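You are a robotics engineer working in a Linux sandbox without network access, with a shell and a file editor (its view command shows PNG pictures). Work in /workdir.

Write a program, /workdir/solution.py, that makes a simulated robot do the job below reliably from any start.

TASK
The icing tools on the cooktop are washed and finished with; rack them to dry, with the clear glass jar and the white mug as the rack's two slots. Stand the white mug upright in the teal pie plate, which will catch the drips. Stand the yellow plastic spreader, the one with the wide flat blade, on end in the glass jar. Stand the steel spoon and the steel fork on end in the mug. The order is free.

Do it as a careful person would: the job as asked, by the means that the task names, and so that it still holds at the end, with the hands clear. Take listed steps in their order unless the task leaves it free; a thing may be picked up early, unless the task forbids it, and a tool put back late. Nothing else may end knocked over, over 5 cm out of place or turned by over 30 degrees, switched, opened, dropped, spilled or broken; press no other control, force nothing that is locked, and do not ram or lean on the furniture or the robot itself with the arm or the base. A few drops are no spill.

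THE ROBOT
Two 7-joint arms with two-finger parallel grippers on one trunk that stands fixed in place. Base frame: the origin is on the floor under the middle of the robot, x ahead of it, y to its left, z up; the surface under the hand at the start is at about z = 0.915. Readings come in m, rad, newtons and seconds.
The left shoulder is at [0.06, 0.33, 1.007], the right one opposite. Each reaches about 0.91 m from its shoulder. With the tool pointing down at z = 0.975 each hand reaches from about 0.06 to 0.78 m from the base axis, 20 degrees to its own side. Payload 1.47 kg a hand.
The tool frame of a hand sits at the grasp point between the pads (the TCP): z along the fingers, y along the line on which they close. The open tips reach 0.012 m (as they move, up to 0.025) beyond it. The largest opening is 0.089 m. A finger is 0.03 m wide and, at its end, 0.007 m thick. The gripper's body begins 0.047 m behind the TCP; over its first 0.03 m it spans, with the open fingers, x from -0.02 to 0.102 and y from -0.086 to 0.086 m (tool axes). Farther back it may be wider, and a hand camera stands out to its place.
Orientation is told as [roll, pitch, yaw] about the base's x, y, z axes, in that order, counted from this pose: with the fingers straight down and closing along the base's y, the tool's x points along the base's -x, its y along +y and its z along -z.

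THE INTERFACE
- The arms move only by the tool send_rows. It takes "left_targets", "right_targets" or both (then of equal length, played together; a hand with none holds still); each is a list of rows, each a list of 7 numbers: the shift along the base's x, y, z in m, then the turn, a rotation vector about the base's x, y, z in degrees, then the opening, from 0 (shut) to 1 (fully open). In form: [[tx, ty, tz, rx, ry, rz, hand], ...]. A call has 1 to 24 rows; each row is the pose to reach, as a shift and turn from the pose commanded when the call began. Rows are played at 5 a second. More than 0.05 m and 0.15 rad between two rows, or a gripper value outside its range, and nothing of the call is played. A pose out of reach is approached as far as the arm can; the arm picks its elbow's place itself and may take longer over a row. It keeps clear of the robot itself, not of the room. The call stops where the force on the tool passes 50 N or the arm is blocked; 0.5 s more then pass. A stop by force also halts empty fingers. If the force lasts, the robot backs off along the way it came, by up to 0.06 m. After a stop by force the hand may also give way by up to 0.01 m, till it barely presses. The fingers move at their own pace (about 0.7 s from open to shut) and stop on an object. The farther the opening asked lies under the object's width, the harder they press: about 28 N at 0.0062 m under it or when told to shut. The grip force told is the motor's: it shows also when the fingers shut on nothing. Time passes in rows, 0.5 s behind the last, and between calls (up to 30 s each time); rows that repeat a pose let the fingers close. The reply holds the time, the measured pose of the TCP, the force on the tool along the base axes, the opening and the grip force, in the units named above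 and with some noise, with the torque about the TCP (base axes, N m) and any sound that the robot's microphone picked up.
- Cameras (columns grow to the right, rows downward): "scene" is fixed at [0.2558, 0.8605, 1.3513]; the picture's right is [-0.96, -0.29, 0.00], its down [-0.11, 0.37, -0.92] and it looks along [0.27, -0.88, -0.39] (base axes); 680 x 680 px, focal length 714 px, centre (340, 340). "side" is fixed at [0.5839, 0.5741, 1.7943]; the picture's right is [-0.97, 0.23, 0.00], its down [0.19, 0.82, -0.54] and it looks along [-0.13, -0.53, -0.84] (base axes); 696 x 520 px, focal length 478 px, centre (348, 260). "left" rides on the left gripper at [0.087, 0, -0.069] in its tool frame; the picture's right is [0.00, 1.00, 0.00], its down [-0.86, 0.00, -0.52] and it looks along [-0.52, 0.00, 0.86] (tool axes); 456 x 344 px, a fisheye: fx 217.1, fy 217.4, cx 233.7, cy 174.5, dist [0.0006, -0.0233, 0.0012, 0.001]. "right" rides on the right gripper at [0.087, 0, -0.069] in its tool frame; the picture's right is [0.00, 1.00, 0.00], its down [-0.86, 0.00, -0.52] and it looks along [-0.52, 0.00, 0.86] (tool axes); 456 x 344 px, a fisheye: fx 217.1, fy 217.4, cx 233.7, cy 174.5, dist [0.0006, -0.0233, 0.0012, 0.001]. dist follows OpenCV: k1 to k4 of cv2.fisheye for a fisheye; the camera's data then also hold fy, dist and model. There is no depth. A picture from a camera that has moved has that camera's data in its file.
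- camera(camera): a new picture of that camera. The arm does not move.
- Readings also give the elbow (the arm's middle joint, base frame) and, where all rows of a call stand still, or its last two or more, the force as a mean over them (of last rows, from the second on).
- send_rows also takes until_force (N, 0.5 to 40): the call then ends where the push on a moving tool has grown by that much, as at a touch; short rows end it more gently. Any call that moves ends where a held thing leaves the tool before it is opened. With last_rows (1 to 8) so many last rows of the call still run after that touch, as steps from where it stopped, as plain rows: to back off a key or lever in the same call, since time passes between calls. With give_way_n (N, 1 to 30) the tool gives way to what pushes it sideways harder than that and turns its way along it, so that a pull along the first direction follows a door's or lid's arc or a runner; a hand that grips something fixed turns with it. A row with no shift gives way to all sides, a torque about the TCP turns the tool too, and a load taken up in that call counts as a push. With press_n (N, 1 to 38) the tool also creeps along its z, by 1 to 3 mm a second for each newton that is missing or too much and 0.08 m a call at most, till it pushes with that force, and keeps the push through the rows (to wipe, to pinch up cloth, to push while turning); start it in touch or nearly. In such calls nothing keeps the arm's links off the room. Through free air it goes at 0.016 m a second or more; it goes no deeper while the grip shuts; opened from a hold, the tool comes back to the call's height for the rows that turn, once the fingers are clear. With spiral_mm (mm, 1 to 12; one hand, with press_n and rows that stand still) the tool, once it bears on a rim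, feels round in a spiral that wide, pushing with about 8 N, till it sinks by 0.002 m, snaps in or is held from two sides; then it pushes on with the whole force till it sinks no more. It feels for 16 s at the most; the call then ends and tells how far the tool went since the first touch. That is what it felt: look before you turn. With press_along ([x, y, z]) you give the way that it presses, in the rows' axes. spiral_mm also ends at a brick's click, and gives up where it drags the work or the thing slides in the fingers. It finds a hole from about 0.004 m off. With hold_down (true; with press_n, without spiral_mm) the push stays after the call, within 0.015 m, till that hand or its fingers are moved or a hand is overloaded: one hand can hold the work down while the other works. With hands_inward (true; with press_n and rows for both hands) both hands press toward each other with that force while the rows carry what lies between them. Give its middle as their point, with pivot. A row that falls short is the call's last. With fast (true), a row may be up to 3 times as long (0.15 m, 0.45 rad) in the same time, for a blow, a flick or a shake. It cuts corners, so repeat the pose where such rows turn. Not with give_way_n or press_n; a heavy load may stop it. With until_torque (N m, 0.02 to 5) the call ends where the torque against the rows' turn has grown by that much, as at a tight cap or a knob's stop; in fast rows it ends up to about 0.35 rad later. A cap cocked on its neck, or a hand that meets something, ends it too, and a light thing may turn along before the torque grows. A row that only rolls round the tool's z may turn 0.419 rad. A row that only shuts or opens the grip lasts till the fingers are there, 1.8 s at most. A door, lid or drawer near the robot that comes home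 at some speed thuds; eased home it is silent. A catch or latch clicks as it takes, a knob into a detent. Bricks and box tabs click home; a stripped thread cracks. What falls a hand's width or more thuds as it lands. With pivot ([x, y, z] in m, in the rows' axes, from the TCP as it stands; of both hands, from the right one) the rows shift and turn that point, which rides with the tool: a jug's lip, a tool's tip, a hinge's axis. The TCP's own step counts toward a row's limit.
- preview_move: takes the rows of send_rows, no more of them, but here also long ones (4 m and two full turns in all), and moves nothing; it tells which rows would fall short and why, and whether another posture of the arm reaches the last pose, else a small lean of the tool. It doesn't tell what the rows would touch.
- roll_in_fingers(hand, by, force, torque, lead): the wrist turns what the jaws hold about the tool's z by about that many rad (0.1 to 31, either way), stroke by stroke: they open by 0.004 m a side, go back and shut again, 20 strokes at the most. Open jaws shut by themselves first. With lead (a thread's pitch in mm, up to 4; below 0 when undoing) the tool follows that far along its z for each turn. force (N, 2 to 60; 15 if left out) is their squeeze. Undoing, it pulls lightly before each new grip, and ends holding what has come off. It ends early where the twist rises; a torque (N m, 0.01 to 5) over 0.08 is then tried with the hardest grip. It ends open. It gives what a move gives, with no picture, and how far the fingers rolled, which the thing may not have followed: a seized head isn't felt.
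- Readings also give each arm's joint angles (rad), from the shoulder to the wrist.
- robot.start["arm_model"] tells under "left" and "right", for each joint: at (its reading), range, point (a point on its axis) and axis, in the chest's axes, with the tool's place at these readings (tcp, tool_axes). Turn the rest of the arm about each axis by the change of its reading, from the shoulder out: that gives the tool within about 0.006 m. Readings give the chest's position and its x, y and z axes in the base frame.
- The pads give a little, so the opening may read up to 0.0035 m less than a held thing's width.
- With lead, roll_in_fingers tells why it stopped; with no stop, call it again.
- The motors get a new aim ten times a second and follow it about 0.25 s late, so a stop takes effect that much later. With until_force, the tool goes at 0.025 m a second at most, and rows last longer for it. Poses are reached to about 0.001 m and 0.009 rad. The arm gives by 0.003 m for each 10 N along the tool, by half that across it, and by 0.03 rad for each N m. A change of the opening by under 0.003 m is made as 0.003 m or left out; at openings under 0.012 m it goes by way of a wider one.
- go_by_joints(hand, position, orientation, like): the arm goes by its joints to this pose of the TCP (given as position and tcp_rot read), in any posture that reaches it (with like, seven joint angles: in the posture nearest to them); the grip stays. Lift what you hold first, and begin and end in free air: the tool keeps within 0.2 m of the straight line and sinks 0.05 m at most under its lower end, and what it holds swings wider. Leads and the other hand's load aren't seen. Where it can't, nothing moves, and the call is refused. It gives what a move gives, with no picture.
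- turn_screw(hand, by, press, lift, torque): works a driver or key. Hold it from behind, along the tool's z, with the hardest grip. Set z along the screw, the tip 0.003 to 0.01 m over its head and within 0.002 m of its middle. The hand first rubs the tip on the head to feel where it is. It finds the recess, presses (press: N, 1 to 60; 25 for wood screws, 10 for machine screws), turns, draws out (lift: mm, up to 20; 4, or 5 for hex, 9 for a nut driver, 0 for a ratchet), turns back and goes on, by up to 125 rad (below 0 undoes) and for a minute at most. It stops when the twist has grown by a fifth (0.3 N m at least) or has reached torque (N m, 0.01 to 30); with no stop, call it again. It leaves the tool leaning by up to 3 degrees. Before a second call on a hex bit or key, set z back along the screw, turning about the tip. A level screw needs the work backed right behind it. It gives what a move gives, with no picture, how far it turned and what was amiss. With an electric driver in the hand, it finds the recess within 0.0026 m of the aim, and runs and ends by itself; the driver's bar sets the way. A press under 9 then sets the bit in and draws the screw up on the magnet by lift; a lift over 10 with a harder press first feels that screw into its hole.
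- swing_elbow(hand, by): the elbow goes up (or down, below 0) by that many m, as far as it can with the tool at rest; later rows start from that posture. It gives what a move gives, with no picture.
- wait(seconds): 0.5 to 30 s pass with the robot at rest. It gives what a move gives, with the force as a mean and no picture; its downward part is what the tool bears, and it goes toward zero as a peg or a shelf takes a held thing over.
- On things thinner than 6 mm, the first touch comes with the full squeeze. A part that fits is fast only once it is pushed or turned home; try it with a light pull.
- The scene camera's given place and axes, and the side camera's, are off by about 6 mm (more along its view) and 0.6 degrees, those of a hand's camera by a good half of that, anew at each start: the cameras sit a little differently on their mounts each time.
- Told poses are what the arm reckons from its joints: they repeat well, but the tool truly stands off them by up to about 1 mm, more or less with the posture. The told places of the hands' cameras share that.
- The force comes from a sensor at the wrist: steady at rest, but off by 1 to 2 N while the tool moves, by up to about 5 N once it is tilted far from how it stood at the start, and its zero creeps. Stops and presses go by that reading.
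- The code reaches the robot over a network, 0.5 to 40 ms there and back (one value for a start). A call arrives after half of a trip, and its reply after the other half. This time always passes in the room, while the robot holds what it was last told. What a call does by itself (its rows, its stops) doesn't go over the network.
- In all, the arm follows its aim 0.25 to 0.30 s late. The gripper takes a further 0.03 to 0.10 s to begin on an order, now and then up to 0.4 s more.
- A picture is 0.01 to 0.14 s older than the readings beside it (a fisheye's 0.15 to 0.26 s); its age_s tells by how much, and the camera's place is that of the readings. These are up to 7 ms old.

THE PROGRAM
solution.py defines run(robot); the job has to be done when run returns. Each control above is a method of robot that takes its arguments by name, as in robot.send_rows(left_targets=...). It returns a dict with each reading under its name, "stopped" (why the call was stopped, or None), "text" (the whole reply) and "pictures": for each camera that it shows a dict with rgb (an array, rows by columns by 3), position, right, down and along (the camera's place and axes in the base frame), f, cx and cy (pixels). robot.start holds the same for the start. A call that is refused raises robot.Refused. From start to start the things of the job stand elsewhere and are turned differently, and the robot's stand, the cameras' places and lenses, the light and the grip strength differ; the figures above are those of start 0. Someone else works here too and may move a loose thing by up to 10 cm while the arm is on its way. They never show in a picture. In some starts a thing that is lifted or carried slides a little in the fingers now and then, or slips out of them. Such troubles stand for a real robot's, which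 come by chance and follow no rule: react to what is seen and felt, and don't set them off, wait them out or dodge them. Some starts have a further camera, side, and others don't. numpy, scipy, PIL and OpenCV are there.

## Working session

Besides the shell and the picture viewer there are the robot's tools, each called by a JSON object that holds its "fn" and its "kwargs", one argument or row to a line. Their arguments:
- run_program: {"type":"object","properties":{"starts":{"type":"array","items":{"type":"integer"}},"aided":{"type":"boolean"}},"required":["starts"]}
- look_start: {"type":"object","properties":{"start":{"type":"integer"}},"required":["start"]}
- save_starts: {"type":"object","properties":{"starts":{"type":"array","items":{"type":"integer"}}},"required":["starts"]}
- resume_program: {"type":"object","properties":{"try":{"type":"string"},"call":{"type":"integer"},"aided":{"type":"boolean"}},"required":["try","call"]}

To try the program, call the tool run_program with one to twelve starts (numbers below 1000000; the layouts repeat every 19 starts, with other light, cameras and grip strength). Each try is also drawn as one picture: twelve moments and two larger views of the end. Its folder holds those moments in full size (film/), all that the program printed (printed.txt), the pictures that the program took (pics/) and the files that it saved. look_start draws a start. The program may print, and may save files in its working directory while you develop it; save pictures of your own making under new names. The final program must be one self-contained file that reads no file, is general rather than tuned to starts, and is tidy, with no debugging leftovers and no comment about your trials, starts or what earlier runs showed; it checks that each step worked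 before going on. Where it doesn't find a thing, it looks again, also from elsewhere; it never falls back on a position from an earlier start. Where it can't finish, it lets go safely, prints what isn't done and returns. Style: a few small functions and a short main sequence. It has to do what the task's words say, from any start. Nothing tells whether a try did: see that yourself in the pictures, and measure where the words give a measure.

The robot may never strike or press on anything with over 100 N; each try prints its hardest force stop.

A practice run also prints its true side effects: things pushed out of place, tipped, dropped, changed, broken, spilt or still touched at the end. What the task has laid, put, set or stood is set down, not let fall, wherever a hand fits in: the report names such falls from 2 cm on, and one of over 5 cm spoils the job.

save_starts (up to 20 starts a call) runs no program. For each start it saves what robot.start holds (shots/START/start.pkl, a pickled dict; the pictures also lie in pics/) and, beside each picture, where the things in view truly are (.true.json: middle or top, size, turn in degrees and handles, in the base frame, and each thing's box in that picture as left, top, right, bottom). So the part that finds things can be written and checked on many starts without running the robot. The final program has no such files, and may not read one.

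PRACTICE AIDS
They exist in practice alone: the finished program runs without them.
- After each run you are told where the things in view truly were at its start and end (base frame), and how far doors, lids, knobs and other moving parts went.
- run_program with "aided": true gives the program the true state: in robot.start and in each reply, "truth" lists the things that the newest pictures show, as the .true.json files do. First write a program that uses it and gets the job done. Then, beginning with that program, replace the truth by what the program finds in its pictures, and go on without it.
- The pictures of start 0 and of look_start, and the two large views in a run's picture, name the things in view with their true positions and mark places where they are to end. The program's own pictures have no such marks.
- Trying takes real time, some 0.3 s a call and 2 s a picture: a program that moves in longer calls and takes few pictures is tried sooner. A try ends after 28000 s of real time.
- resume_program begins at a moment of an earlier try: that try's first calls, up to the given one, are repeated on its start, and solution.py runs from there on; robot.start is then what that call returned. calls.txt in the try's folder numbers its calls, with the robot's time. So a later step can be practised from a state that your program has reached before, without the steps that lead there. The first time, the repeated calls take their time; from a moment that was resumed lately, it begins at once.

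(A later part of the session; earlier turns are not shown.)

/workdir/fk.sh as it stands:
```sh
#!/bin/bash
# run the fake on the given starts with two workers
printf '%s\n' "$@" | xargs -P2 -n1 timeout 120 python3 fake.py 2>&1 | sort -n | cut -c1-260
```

```bash
cd /workdir && time ./fk.sh $(seq 0 18) $(for i in $(seq 0 18); do echo $i:1 $i:2; done)
```

```text
                                                                                                                         ~~~^^^^
                                       ~~~^^^^^^^^^^^^^^^^^^^^^^^^^^^^^^^^^^^^^^^^^^^^^^^^^^^^^
                                       ~~~^^^^^^^^^^^^^^^^^^^^^^^^^^^^^^^^^^^^^^^^^^^^^^^^^^^^^
                                       ~~~^^^^^^^^^^^^^^^^^^^^^^^^^^^^^^^^^^^^^^^^^^^^^^^^^^^^^
                                       ~~~^^^^^^^^^^^^^^^^^^^^^^^^^^^^^^^^^^^^^^^^^^^^^^^^^^^^^
                                       ~~~^^^^^^^^^^^^^^^^^^^^^^^^^^^^^^^^^^^^^^^^^^^^^^^^^^^^^
                                       ~~~^^^^^^^^^^^^^^^^^^^^^^^^^^^^^^^^^^^^^^^^^^^^^^^^^^^^^
                                       ~~~^^^^^^^^^^^^^^^^^^^^^^^^^^^^^^^^^^^^^^^^^^^^^^^^^^^^^
                                       ~~~^^^^^^^^^^^^^^^^^^^^^^^^^^^^^^^^^^^^^^^^^^^^^^^^^^^^^
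                                       ~~~^^^^^^^^^^^^^^^^^^^^^^^^^^^^^^^^^^^^^^^^^^^^^^^^^^^^^
                                       ~~~^^^^^^^^^^^^^^^^^^^^^^^^^^^^^^^^^^^^^^^^^^^^^^^^^^^^^
                                       ~~~^^^^^^^^^^^^^^^^^^^^^^^^^^^^^^^^^^^^^^^^^^^^^^^^^^^^^
                                       ~~~^^^^^^^^^^^^^^^^^^^^^^^^^^^^^^^^^^^^^^^^^^^^^^^^^^^^^
                                       ~~~^^^^^^^^^^^^^^^^^^^^^^^^^^^^^^^^^^^^^^^^^^^^^^^^^^^^^
                                       ~~~^^^^^^^^^^^^^^^^^^^^^^^^^^^^^^^^^^^^^^^^^^^^^^^^^^^^^
                                       ~~~^^^^^^^^^^^^^^^^^^^^^^^^^^^^^^^^^^^^^^^^^^^^^^^^^^^^^
                                       ~~~^^^^^^^^^^^^^^^^^^^^^^^^^^^^^^^^^^^^^^^^^^^^^^^^^^^^^
                                       ~~~^^^^^^^^^^^^^^^^^^^^^^^^^^^^^^^^^^^^^^^^^^^^^^^^^^^^^
                                       ~~~^^^^^^^^^^^^^^^^^^^^^^^^^^^^^^^^^^^^^^^^^^^^^^^^^^^^^
                                       ~~~^^^^^^^^^^^^^^^^^^^^^^^^^^^^^^^^^^^^^^^^^^^^^^^^^^^^^
                                       ~~~^^^^^^^^^^^^^^^^^^^^^^^^^^^^^^^^^^^^^^^^^^^^^^^^^^^^^
                                       ~~~^^^^^^^^^^^^^^^^^^^^^^^^^^^^^^^^^^^^^^^^^^^^^^^^^^^^^
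                                       ~~~^^^^^^^^^^^^^^^^^^^^^^^^^^^^^^^^^^^^^^^^^^^^^^^^^^^^^
                                       ~~~^^^^^^^^^^^^^^^^^^^^^^^^^^^^^^^^^^^^^^^^^^^^^^^^^^^^^
                                       ~~~^^^^^^^^^^^^^^^^^^^^^^^^^^^^^^^^^^^^^^^^^^^^^^^^^^^^^
                                       ~~~^^^^^^^^^^^^^^^^^^^^^^^^^^^^^^^^^^^^^^^^^^^^^^^^^^^^^
                                       ~~~^^^^^^^^^^^^^^^^^^^^^^^^^^^^^^^^^^^^^^^^^^^^^^^^^^^^^
                                       ~~~^^^^^^^^^^^^^^^^^^^^^^^^^^^^^^^^^^^^^^^^^^^^^^^^^^^^^
                                       ~~~^^^^^^^^^^^^^^^^^^^^^^^^^^^^^^^^^^^^^^^^^^^^^^^^^^^^^
                                       ~~~^^^^^^^^^^^^^^^^^^^^^^^^^^^^^^^^^^^^^^^^^^^^^^^^^^^^^
                                       ~~~^^^^^^^^^^^^^^^^^^^^^^^^^^^^^^^^^^^^^^^^^^^^^^^^^^^^^
                                       ~~~^^^^^^^^^^^^^^^^^^^^^^^^^^^^^^^^^^^^^^^^^^^^^^^^^^^^^
                                       ~~~^^^^^^^^^^^^^^^^^^^^^^^^^^^^^^^^^^^^^^^^^^^^^^^^^^^^^
                                       ~~~^^^^^^^^^^^^^^^^^^^^^^^^^^^^^^^^^^^^^^^^^^^^^^^^^^^^^
                                       ~~~^^^^^^^^^^^^^^^^^^^^^^^^^^^^^^^^^^^^^^^^^^^^^^^^^^^^^
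                                       ~~~^^^^^^^^^^^^^^^^^^^^^^^^^^^^^^^^^^^^^^^^^^^^^^^^^^^^^
                                       ~~~^^^^^^^^^^^^^^^^^^^^^^^^^^^^^^^^^^^^^^^^^^^^^^^^^^^^^
                                       ~~~^^^^^^^^^^^^^^^^^^^^^^^^^^^^^^^^^^^^^^^^^^^^^^^^^^^^^
                                       ~~~^^^^^^^^^^^^^^^^^^^^^^^^^^^^^^^^^^^^^^^^^^^^^^^^^^^^^
                                       ~~~^^^^^^^^^^^^^^^^^^^^^^^^^^^^^^^^^^^^^^^^^^^^^^^^^^^^^
                                ~~~^^^^
                                ~~~^^^^
                                ~~~^^^^
                                ~~~^^^^
                                ~~~^^^^
                                ~~~^^^^
                                ~~~^^^^
                                ~~~^^^^
                                ~~~^^^^
                                ~~~^^^^
                                ~~~^^^^
                                ~~~^^^^
                                ~~~^^^^
                                ~~~^^^^
                                ~~~^^^^
                                ~~~^^^^
                                ~~~^^^^
                                ~~~^^^^
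                                ~~~^^^^
                                ~~~^^^^
                                ~~~^^^^
                                ~~~^^^^
                                ~~~^^^^
                                ~~~^^^^
                                ~~~^^^^
                                ~~~^^^^
                                ~~~^^^^
                                ~~~^^^^
                                ~~~^^^^
                                ~~~^^^^
                                ~~~^^^^
                                ~~~^^^^
                                ~~~^^^^
                                ~~~^^^^
                                ~~~^^^^
                                ~~~^^^^
                                ~~~^^^^
                                ~~~^^^^
                   ~~~~^^^^^^^^^
                   ~~~~^^^^^^^^^
                   ~~~~^^^^^^^^^
                   ~~~~^^^^^^^^^
                   ~~~~^^^^^^^^^
                   ~~~~^^^^^^^^^
                   ~~~~^^^^^^^^^
                   ~~~~^^^^^^^^^
                   ~~~~^^^^^^^^^
                   ~~~~^^^^^^^^^
                   ~~~~^^^^^^^^^
                   ~~~~^^^^^^^^^
                   ~~~~^^^^^^^^^
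                   ~~~~^^^^^^^^^
                   ~~~~^^^^^^^^^
                   ~~~~^^^^^^^^^
                   ~~~~^^^^^^^^^
                   ~~~~^^^^^^^^^
                   ~~~~^^^^^^^^^
                   ~~~~^^^^^^^^^
                   ~~~~^^^^^^^^^
                   ~~~~^^^^^^^^^
                   ~~~~^^^^^^^^^
                   ~~~~^^^^^^^^^
                   ~~~~^^^^^^^^^
                   ~~~~^^^^^^^^^
                   ~~~~^^^^^^^^^
                   ~~~~^^^^^^^^^
                   ~~~~^^^^^^^^^
                   ~~~~^^^^^^^^^
                   ~~~~^^^^^^^^^
                   ~~~~^^^^^^^^^
                   ~~~~^^^^^^^^^
                   ~~~~^^^^^^^^^
                   ~~~~^^^^^^^^^
                   ~~~~^^^^^^^^^
                   ~~~~^^^^^^^^^
                   ~~~~^^^^^^^^^
                  ~~~~~~~~^^^^^^^^^^
                  ~~~~~~~~^^^^^^^^^^
                  ~~~~~~~~^^^^^^^^^^
                  ~~~~~~~~^^^^^^^^^^
                  ~~~~~~~~^^^^^^^^^^
                  ~~~~~~~~^^^^^^^^^^
                  ~~~~~~~~^^^^^^^^^^
                  ~~~~~~~~^^^^^^^^^^
                  ~~~~~~~~^^^^^^^^^^
                  ~~~~~~~~^^^^^^^^^^
                  ~~~~~~~~^^^^^^^^^^
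                  ~~~~~~~~^^^^^^^^^^
                  ~~~~~~~~^^^^^^^^^^
                  ~~~~~~~~^^^^^^^^^^
                  ~~~~~~~~^^^^^^^^^^
                  ~~~~~~~~^^^^^^^^^^
                  ~~~~~~~~^^^^^^^^^^
                  ~~~~~~~~^^^^^^^^^^
                  ~~~~~~~~^^^^^^^^^^
                  ~~~~~~~~^^^^^^^^^^
                  ~~~~~~~~^^^^^^^^^^
                  ~~~~~~~~^^^^^^^^^^
                  ~~~~~~~~^^^^^^^^^^
                  ~~~~~~~~^^^^^^^^^^
                  ~~~~~~~~^^^^^^^^^^
                  ~~~~~~~~^^^^^^^^^^
                  ~~~~~~~~^^^^^^^^^^
                  ~~~~~~~~^^^^^^^^^^
                  ~~~~~~~~^^^^^^^^^^
                  ~~~~~~~~^^^^^^^^^^
                  ~~~~~~~~^^^^^^^^^^
                  ~~~~~~~~^^^^^^^^^^
                  ~~~~~~~~^^^^^^^^^^
                  ~~~~~~~~^^^^^^^^^^
                  ~~~~~~~~^^^^^^^^^^
                  ~~~~~~~~^^^^^^^^^^
                  ~~~~~~~~^^^^^^^^^^
                  ~~~~~~~~^^^^^^^^^^
    LOG.clear(); f=Fake(st,seed); t=time.time(); F.append(f)
    LOG.clear(); f=Fake(st,seed); t=time.time(); F.append(f)
    LOG.clear(); f=Fake(st,seed); t=time.time(); F.append(f)
    LOG.clear(); f=Fake(st,seed); t=time.time(); F.append(f)
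    LOG.clear(); f=Fake(st,seed); t=time.time(); F.append(f)
    LOG.clear(); f=Fake(st,seed); t=time.time(); F.append(f)
    LOG.clear(); f=Fake(st,seed); t=time.time(); F.append(f)
    LOG.clear(); f=Fake(st,seed); t=time.time(); F.append(f)
    LOG.clear(); f=Fake(st,seed); t=time.time(); F.append(f)
    LOG.clear(); f=Fake(st,seed); t=time.time(); F.append(f)
    LOG.clear(); f=Fake(st,seed); t=time.time(); F.append(f)
    LOG.clear(); f=Fake(st,seed); t=time.time(); F.append(f)
    LOG.clear(); f=Fake(st,seed); t=time.time(); F.append(f)
    LOG.clear(); f=Fake(st,seed); t=time.time(); F.append(f)
    LOG.clear(); f=Fake(st,seed); t=time.time(); F.append(f)
    LOG.clear(); f=Fake(st,seed); t=time.time(); F.append(f)
    LOG.clear(); f=Fake(st,seed); t=time.time(); F.append(f)
    LOG.clear(); f=Fake(st,seed); t=time.time(); F.append(f)
    LOG.clear(); f=Fake(st,seed); t=time.time(); F.append(f)
    LOG.clear(); f=Fake(st,seed); t=time.time(); F.append(f)
    LOG.clear(); f=Fake(st,seed); t=time.time(); F.append(f)
    LOG.clear(); f=Fake(st,seed); t=time.time(); F.append(f)
    LOG.clear(); f=Fake(st,seed); t=time.time(); F.append(f)
    LOG.clear(); f=Fake(st,seed); t=time.time(); F.append(f)
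    LOG.clear(); f=Fake(st,seed); t=time.time(); F.append(f)
    LOG.clear(); f=Fake(st,seed); t=time.time(); F.append(f)
    LOG.clear(); f=Fake(st,seed); t=time.time(); F.append(f)
    LOG.clear(); f=Fake(st,seed); t=time.time(); F.append(f)
    LOG.clear(); f=Fake(st,seed); t=time.time(); F.append(f)
    LOG.clear(); f=Fake(st,seed); t=time.time(); F.append(f)
    LOG.clear(); f=Fake(st,seed); t=time.time(); F.append(f)
    LOG.clear(); f=Fake(st,seed); t=time.time(); F.append(f)
    LOG.clear(); f=Fake(st,seed); t=time.time(); F.append(f)
    LOG.clear(); f=Fake(st,seed); t=time.time(); F.append(f)
    LOG.clear(); f=Fake(st,seed); t=time.time(); F.append(f)
    LOG.clear(); f=Fake(st,seed); t=time.time(); F.append(f)
    LOG.clear(); f=Fake(st,seed); t=time.time(); F.append(f)
    LOG.clear(); f=Fake(st,seed); t=time.time(); F.append(f)
    _put(self, name, pose); t = SPY[-1].known.get(NAMES[name])
    _put(self, name, pose); t = SPY[-1].known.get(NAMES[name])
    _put(self, name, pose); t = SPY[-1].known.get(NAMES[name])
    _put(self, name, pose); t = SPY[-1].known.get(NAMES[name])
    _put(self, name, pose); t = SPY[-1].known.get(NAMES[name])
    _put(self, name, pose); t = SPY[-1].known.get(NAMES[name])
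    _put(self, name, pose); t = SPY[-1].known.get(NAMES[name])
    _put(self, name, pose); t = SPY[-1].known.get(NAMES[name])
    _put(self, name, pose); t = SPY[-1].known.get(NAMES[name])
    _put(self, name, pose); t = SPY[-1].known.get(NAMES[name])
    _put(self, name, pose); t = SPY[-1].known.get(NAMES[name])
    _put(self, name, pose); t = SPY[-1].known.get(NAMES[name])
    _put(self, name, pose); t = SPY[-1].known.get(NAMES[name])
    _put(self, name, pose); t = SPY[-1].known.get(NAMES[name])
    _put(self, name, pose); t = SPY[-1].known.get(NAMES[name])
    _put(self, name, pose); t = SPY[-1].known.get(NAMES[name])
    _put(self, name, pose); t = SPY[-1].known.get(NAMES[name])
    _put(self, name, pose); t = SPY[-1].known.get(NAMES[name])
    _put(self, name, pose); t = SPY[-1].known.get(NAMES[name])
    _put(self, name, pose); t = SPY[-1].known.get(NAMES[name])
    _put(self, name, pose); t = SPY[-1].known.get(NAMES[name])
    _put(self, name, pose); t = SPY[-1].known.get(NAMES[name])
    _put(self, name, pose); t = SPY[-1].known.get(NAMES[name])
    _put(self, name, pose); t = SPY[-1].known.get(NAMES[name])
    _put(self, name, pose); t = SPY[-1].known.get(NAMES[name])
    _put(self, name, pose); t = SPY[-1].known.get(NAMES[name])
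    _put(self, name, pose); t = SPY[-1].known.get(NAMES[name])
    _put(self, name, pose); t = SPY[-1].known.get(NAMES[name])
    _put(self, name, pose); t = SPY[-1].known.get(NAMES[name])
    _put(self, name, pose); t = SPY[-1].known.get(NAMES[name])
    _put(self, name, pose); t = SPY[-1].known.get(NAMES[name])
    _put(self, name, pose); t = SPY[-1].known.get(NAMES[name])
    _put(self, name, pose); t = SPY[-1].known.get(NAMES[name])
    _put(self, name, pose); t = SPY[-1].known.get(NAMES[name])
    _put(self, name, pose); t = SPY[-1].known.get(NAMES[name])
    _put(self, name, pose); t = SPY[-1].known.get(NAMES[name])
    _put(self, name, pose); t = SPY[-1].known.get(NAMES[name])
    _put(self, name, pose); t = SPY[-1].known.get(NAMES[name])
    builtins.print(st,seed,getattr(f,'moved',''),'sim %.0f cpu %.0f'%(f.t,time.time()-t),'lifts',f.lifts,'minclear %.3f'%min(cl),'high',*['%.2f'%v for v in f.high.values()],[l[6:] if l[0]=='P' else l for l in LOG if l.startswith(('PRINT','SINK','LIMIT','survey
    for n in s.p: room.put(n,s.p[n])
    for n in s.p: room.put(n,s.p[n])
    for n in s.p: room.put(n,s.p[n])
    for n in s.p: room.put(n,s.p[n])
    for n in s.p: room.put(n,s.p[n])
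    for n in s.p: room.put(n,s.p[n])
    for n in s.p: room.put(n,s.p[n])
    for n in s.p: room.put(n,s.p[n])
    for n in s.p: room.put(n,s.p[n])
    for n in s.p: room.put(n,s.p[n])
    for n in s.p: room.put(n,s.p[n])
    for n in s.p: room.put(n,s.p[n])
    for n in s.p: room.put(n,s.p[n])
    for n in s.p: room.put(n,s.p[n])
    for n in s.p: room.put(n,s.p[n])
    for n in s.p: room.put(n,s.p[n])
    for n in s.p: room.put(n,s.p[n])
    for n in s.p: room.put(n,s.p[n])
    for n in s.p: room.put(n,s.p[n])
    for n in s.p: room.put(n,s.p[n])
    for n in s.p: room.put(n,s.p[n])
    for n in s.p: room.put(n,s.p[n])
    for n in s.p: room.put(n,s.p[n])
    for n in s.p: room.put(n,s.p[n])
    for n in s.p: room.put(n,s.p[n])
    for n in s.p: room.put(n,s.p[n])
    for n in s.p: room.put(n,s.p[n])
    for n in s.p: room.put(n,s.p[n])
    for n in s.p: room.put(n,s.p[n])
    for n in s.p: room.put(n,s.p[n])
    for n in s.p: room.put(n,s.p[n])
    for n in s.p: room.put(n,s.p[n])
    for n in s.p: room.put(n,s.p[n])
    for n in s.p: room.put(n,s.p[n])
    for n in s.p: room.put(n,s.p[n])
    for n in s.p: room.put(n,s.p[n])
    for n in s.p: room.put(n,s.p[n])
    for n in s.p: room.put(n,s.p[n])
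    st,*seed=a.rstrip('v').split(':'); one(int(st),int(seed[0]) if seed else None,a.count('v'))
    st,*seed=a.rstrip('v').split(':'); one(int(st),int(seed[0]) if seed else None,a.count('v'))
    st,*seed=a.rstrip('v').split(':'); one(int(st),int(seed[0]) if seed else None,a.count('v'))
    st,*seed=a.rstrip('v').split(':'); one(int(st),int(seed[0]) if seed else None,a.count('v'))
    st,*seed=a.rstrip('v').split(':'); one(int(st),int(seed[0]) if seed else None,a.count('v'))
    st,*seed=a.rstrip('v').split(':'); one(int(st),int(seed[0]) if seed else None,a.count('v'))
    st,*seed=a.rstrip('v').split(':'); one(int(st),int(seed[0]) if seed else None,a.count('v'))
    st,*seed=a.rstrip('v').split(':'); one(int(st),int(seed[0]) if seed else None,a.count('v'))
    st,*seed=a.rstrip('v').split(':'); one(int(st),int(seed[0]) if seed else None,a.count('v'))
    st,*seed=a.rstrip('v').split(':'); one(int(st),int(seed[0]) if seed else None,a.count('v'))
    st,*seed=a.rstrip('v').split(':'); one(int(st),int(seed[0]) if seed else None,a.count('v'))
    st,*seed=a.rstrip('v').split(':'); one(int(st),int(seed[0]) if seed else None,a.count('v'))
    st,*seed=a.rstrip('v').split(':'); one(int(st),int(seed[0]) if seed else None,a.count('v'))
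    st,*seed=a.rstrip('v').split(':'); one(int(st),int(seed[0]) if seed else None,a.count('v'))
    st,*seed=a.rstrip('v').split(':'); one(int(st),int(seed[0]) if seed else None,a.count('v'))
    st,*seed=a.rstrip('v').split(':'); one(int(st),int(seed[0]) if seed else None,a.count('v'))
    st,*seed=a.rstrip('v').split(':'); one(int(st),int(seed[0]) if seed else None,a.count('v'))
    st,*seed=a.rstrip('v').split(':'); one(int(st),int(seed[0]) if seed else None,a.count('v'))
    st,*seed=a.rstrip('v').split(':'); one(int(st),int(seed[0]) if seed else None,a.count('v'))
    st,*seed=a.rstrip('v').split(':'); one(int(st),int(seed[0]) if seed else None,a.count('v'))
    st,*seed=a.rstrip('v').split(':'); one(int(st),int(seed[0]) if seed else None,a.count('v'))
    st,*seed=a.rstrip('v').split(':'); one(int(st),int(seed[0]) if seed else None,a.count('v'))
    st,*seed=a.rstrip('v').split(':'); one(int(st),int(seed[0]) if seed else None,a.count('v'))
    st,*seed=a.rstrip('v').split(':'); one(int(st),int(seed[0]) if seed else None,a.count('v'))
    st,*seed=a.rstrip('v').split(':'); one(int(st),int(seed[0]) if seed else None,a.count('v'))
    st,*seed=a.rstrip('v').split(':'); one(int(st),int(seed[0]) if seed else None,a.count('v'))
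    st,*seed=a.rstrip('v').split(':'); one(int(st),int(seed[0]) if seed else None,a.count('v'))
    st,*seed=a.rstrip('v').split(':'); one(int(st),int(seed[0]) if seed else None,a.count('v'))
    st,*seed=a.rstrip('v').split(':'); one(int(st),int(seed[0]) if seed else None,a.count('v'))
    st,*seed=a.rstrip('v').split(':'); one(int(st),int(seed[0]) if seed else None,a.count('v'))
    st,*seed=a.rstrip('v').split(':'); one(int(st),int(seed[0]) if seed else None,a.count('v'))
    st,*seed=a.rstrip('v').split(':'); one(int(st),int(seed[0]) if seed else None,a.count('v'))
    st,*seed=a.rstrip('v').split(':'); one(int(st),int(seed[0]) if seed else None,a.count('v'))
    st,*seed=a.rstrip('v').split(':'); one(int(st),int(seed[0]) if seed else None,a.count('v'))
    st,*seed=a.rstrip('v').split(':'); one(int(st),int(seed[0]) if seed else None,a.count('v'))
    st,*seed=a.rstrip('v').split(':'); one(int(st),int(seed[0]) if seed else None,a.count('v'))
    st,*seed=a.rstrip('v').split(':'); one(int(st),int(seed[0]) if seed else None,a.count('v'))
    st,*seed=a.rstrip('v').split(':'); one(int(st),int(seed[0]) if seed else None,a.count('v'))
    st,*seed=a.rstrip('v').split(':'); one(int(st),int(seed[0]) if seed else None,a.count('v'))
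  File "/workdir/fake.py", line 22, in __init__
  File "/workdir/fake.py", line 22, in __init__
  File "/workdir/fake.py", line 22, in __init__
  File "/workdir/fake.py", line 22, in __init__
  File "/workdir/fake.py", line 22, in __init__
  File "/workdir/fake.py", line 22, in __init__
  File "/workdir/fake.py", line 22, in __init__
  File "/workdir/fake.py", line 22, in __init__
  File "/workdir/fake.py", line 22, in __init__
  File "/workdir/fake.py", line 22, in __init__
  File "/workdir/fake.py", line 22, in __init__
  File "/workdir/fake.py", line 22, in __init__
  File "/workdir/fake.py", line 22, in __init__
  File "/workdir/fake.py", line 22, in __init__
  File "/workdir/fake.py", line 22, in __init__
  File "/workdir/fake.py", line 22, in __init__
  File "/workdir/fake.py", line 22, in __init__
  File "/workdir/fake.py", line 22, in __init__
  File "/workdir/fake.py", line 22, in __init__
  File "/workdir/fake.py", line 22, in __init__
  File "/workdir/fake.py", line 22, in __init__
  File "/workdir/fake.py", line 22, in __init__
  File "/workdir/fake.py", line 22, in __init__
  File "/workdir/fake.py", line 22, in __init__
  File "/workdir/fake.py", line 22, in __init__
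  File "/workdir/fake.py", line 22, in __init__
  File "/workdir/fake.py", line 22, in __init__
  File "/workdir/fake.py", line 22, in __init__
  File "/workdir/fake.py", line 22, in __init__
  File "/workdir/fake.py", line 22, in __init__
  File "/workdir/fake.py", line 22, in __init__
  File "/workdir/fake.py", line 22, in __init__
  File "/workdir/fake.py", line 22, in __init__
  File "/workdir/fake.py", line 22, in __init__
  File "/workdir/fake.py", line 22, in __init__
  File "/workdir/fake.py", line 22, in __init__
  File "/workdir/fake.py", line 22, in __init__
  File "/workdir/fake.py", line 22, in __init__
  File "/workdir/fake.py", line 76, in one
  File "/workdir/fake.py", line 76, in one
  File "/workdir/fake.py", line 76, in one
  File "/workdir/fake.py", line 76, in one
  File "/workdir/fake.py", line 76, in one
  File "/workdir/fake.py", line 76, in one
  File "/workdir/fake.py", line 76, in one
  File "/workdir/fake.py", line 76, in one
  File "/workdir/fake.py", line 76, in one
  File "/workdir/fake.py", line 76, in one
  File "/workdir/fake.py", line 76, in one
  File "/workdir/fake.py", line 76, in one
  File "/workdir/fake.py", line 76, in one
  File "/workdir/fake.py", line 76, in one
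  File "/workdir/fake.py", line 76, in one
  File "/workdir/fake.py", line 76, in one
  File "/workdir/fake.py", line 76, in one
  File "/workdir/fake.py", line 76, in one
  File "/workdir/fake.py", line 76, in one
  File "/workdir/fake.py", line 76, in one
  File "/workdir/fake.py", line 76, in one
  File "/workdir/fake.py", line 76, in one
  File "/workdir/fake.py", line 76, in one
  File "/workdir/fake.py", line 76, in one
  File "/workdir/fake.py", line 76, in one
  File "/workdir/fake.py", line 76, in one
  File "/workdir/fake.py", line 76, in one
  File "/workdir/fake.py", line 76, in one
  File "/workdir/fake.py", line 76, in one
  File "/workdir/fake.py", line 76, in one
  File "/workdir/fake.py", line 76, in one
  File "/workdir/fake.py", line 76, in one
  File "/workdir/fake.py", line 76, in one
  File "/workdir/fake.py", line 76, in one
  File "/workdir/fake.py", line 76, in one
  File "/workdir/fake.py", line 76, in one
  File "/workdir/fake.py", line 76, in one
  File "/workdir/fake.py", line 76, in one
  File "/workdir/fake.py", line 80, in one
  File "/workdir/fake.py", line 84, in <module>
  File "/workdir/fake.py", line 84, in <module>
  File "/workdir/fake.py", line 84, in <module>
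  File "/workdir/fake.py", line 84, in <module>
  File "/workdir/fake.py", line 84, in <module>
  File "/workdir/fake.py", line 84, in <module>
  File "/workdir/fake.py", line 84, in <module>
  File "/workdir/fake.py", line 84, in <module>
  File "/workdir/fake.py", line 84, in <module>
  File "/workdir/fake.py", line 84, in <module>
  File "/workdir/fake.py", line 84, in <module>
  File "/workdir/fake.py", line 84, in <module>
  File "/workdir/fake.py", line 84, in <module>
  File "/workdir/fake.py", line 84, in <module>
  File "/workdir/fake.py", line 84, in <module>
  File "/workdir/fake.py", line 84, in <module>
  File "/workdir/fake.py", line 84, in <module>
  File "/workdir/fake.py", line 84, in <module>
  File "/workdir/fake.py", line 84, in <module>
  File "/workdir/fake.py", line 84, in <module>
  File "/workdir/fake.py", line 84, in <module>
  File "/workdir/fake.py", line 84, in <module>
  File "/workdir/fake.py", line 84, in <module>
  File "/workdir/fake.py", line 84, in <module>
  File "/workdir/fake.py", line 84, in <module>
  File "/workdir/fake.py", line 84, in <module>
  File "/workdir/fake.py", line 84, in <module>
  File "/workdir/fake.py", line 84, in <module>
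  File "/workdir/fake.py", line 84, in <module>
  File "/workdir/fake.py", line 84, in <module>
  File "/workdir/fake.py", line 84, in <module>
  File "/workdir/fake.py", line 84, in <module>
  File "/workdir/fake.py", line 84, in <module>
  File "/workdir/fake.py", line 84, in <module>
  File "/workdir/fake.py", line 84, in <module>
  File "/workdir/fake.py", line 84, in <module>
  File "/workdir/fake.py", line 84, in <module>
  File "/workdir/fake.py", line 84, in <module>
  File "/workdir/fake.py", line 84, in <module>
  File "/workdir/src/z_log.py", line 60, in put
  File "/workdir/src/z_log.py", line 60, in put
  File "/workdir/src/z_log.py", line 60, in put
  File "/workdir/src/z_log.py", line 60, in put
  File "/workdir/src/z_log.py", line 60, in put
  File "/workdir/src/z_log.py", line 60, in put
  File "/workdir/src/z_log.py", line 60, in put
  File "/workdir/src/z_log.py", line 60, in put
  File "/workdir/src/z_log.py", line 60, in put
  File "/workdir/src/z_log.py", line 60, in put
  File "/workdir/src/z_log.py", line 60, in put
  File "/workdir/src/z_log.py", line 60, in put
  File "/workdir/src/z_log.py", line 60, in put
  File "/workdir/src/z_log.py", line 60, in put
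  File "/workdir/src/z_log.py", line 60, in put
  File "/workdir/src/z_log.py", line 60, in put
  File "/workdir/src/z_log.py", line 60, in put
  File "/workdir/src/z_log.py", line 60, in put
  File "/workdir/src/z_log.py", line 60, in put
  File "/workdir/src/z_log.py", line 60, in put
  File "/workdir/src/z_log.py", line 60, in put
  File "/workdir/src/z_log.py", line 60, in put
  File "/workdir/src/z_log.py", line 60, in put
  File "/workdir/src/z_log.py", line 60, in put
  File "/workdir/src/z_log.py", line 60, in put
  File "/workdir/src/z_log.py", line 60, in put
  File "/workdir/src/z_log.py", line 60, in put
  File "/workdir/src/z_log.py", line 60, in put
  File "/workdir/src/z_log.py", line 60, in put
  File "/workdir/src/z_log.py", line 60, in put
  File "/workdir/src/z_log.py", line 60, in put
  File "/workdir/src/z_log.py", line 60, in put
  File "/workdir/src/z_log.py", line 60, in put
  File "/workdir/src/z_log.py", line 60, in put
  File "/workdir/src/z_log.py", line 60, in put
  File "/workdir/src/z_log.py", line 60, in put
  File "/workdir/src/z_log.py", line 60, in put
  File "/workdir/src/z_log.py", line 60, in put
0 None  sim 192 cpu 6 lifts 5 minclear 0.005 high 1.14 1.17 1.14 1.13 []
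IndexError: list index out of range
IndexError: list index out of range
IndexError: list index out of range
IndexError: list index out of range
IndexError: list index out of range
IndexError: list index out of range
IndexError: list index out of range
IndexError: list index out of range
IndexError: list index out of range
IndexError: list index out of range
IndexError: list index out of range
IndexError: list index out of range
IndexError: list index out of range
IndexError: list index out of range
IndexError: list index out of range
IndexError: list index out of range
IndexError: list index out of range
IndexError: list index out of range
IndexError: list index out of range
IndexError: list index out of range
IndexError: list index out of range
IndexError: list index out of range
IndexError: list index out of range
IndexError: list index out of range
IndexError: list index out of range
IndexError: list index out of range
IndexError: list index out of range
IndexError: list index out of range
IndexError: list index out of range
IndexError: list index out of range
IndexError: list index out of range
IndexError: list index out of range
IndexError: list index out of range
IndexError: list index out of range
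IndexError: list index out of range
IndexError: list index out of range
IndexError: list index out of range
IndexError: list index out of range
Traceback (most recent call last):
Traceback (most recent call last):
Traceback (most recent call last):
Traceback (most recent call last):
Traceback (most recent call last):
Traceback (most recent call last):
Traceback (most recent call last):
Traceback (most recent call last):
Traceback (most recent call last):
Traceback (most recent call last):
Traceback (most recent call last):
Traceback (most recent call last):
Traceback (most recent call last):
Traceback (most recent call last):
Traceback (most recent call last):
Traceback (most recent call last):
Traceback (most recent call last):
Traceback (most recent call last):
Traceback (most recent call last):
Traceback (most recent call last):
Traceback (most recent call last):
Traceback (most recent call last):
Traceback (most recent call last):
Traceback (most recent call last):
Traceback (most recent call last):
Traceback (most recent call last):
Traceback (most recent call last):
Traceback (most recent call last):
Traceback (most recent call last):
Traceback (most recent call last):
Traceback (most recent call last):
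Traceback (most recent call last):
Traceback (most recent call last):
Traceback (most recent call last):
Traceback (most recent call last):
Traceback (most recent call last):
Traceback (most recent call last):
Traceback (most recent call last):
Traceback (most recent call last):
ValueError: min() iterable argument is empty
1 None  sim 191 cpu 6 lifts 5 minclear 0.015 high 1.18 1.17 1.16 1.13 []
2 None  sim 249 cpu 7 lifts 7 minclear 0.010 high 1.15 1.17 1.14 1.33 []
3 None  sim 197 cpu 7 lifts 5 minclear 0.015 high 1.17 1.18 1.14 1.18 []
4 None  sim 186 cpu 6 lifts 5 minclear 0.015 high 1.12 1.17 1.14 1.13 []
5 None  sim 197 cpu 5 lifts 5 minclear 0.015 high 1.12 1.19 1.14 1.13 []
6 None  sim 227 cpu 7 lifts 6 minclear 0.015 high 1.11 1.17 1.14 1.13 []
7 None  sim 205 cpu 6 lifts 5 minclear 0.015 high 1.18 1.17 1.14 1.15 []
8 None  sim 199 cpu 6 lifts 5 minclear 0.015 high 1.11 1.17 1.14 1.13 []
9 None  sim 195 cpu 6 lifts 5 minclear 0.015 high 1.12 1.17 1.14 1.13 []
10 None  sim 193 cpu 6 lifts 5 minclear 0.015 high 1.21 1.18 1.14 1.13 []
12 None  sim 197 cpu 6 lifts 5 minclear 0.015 high 1.14 1.17 1.14 1.14 []
13 None  sim 202 cpu 6 lifts 5 minclear 0.009 high 1.10 1.17 1.14 1.13 []
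14 None  sim 198 cpu 6 lifts 5 minclear 0.015 high 1.25 1.21 1.14 1.13 []
15 None  sim 196 cpu 6 lifts 5 minclear 0.015 high 1.10 1.18 1.17 1.13 []
16 None  sim 227 cpu 7 lifts 6 minclear 0.015 high 1.27 1.17 1.14 1.13 []
17 None  sim 192 cpu 6 lifts 5 minclear 0.015 high 1.11 1.24 1.14 1.13 []
18 None  sim 224 cpu 6 lifts 6 minclear 0.015 high 1.15 1.17 1.14 1.13 []
real	1m6.033s
user	2m1.370s
sys	0m3.119s
```

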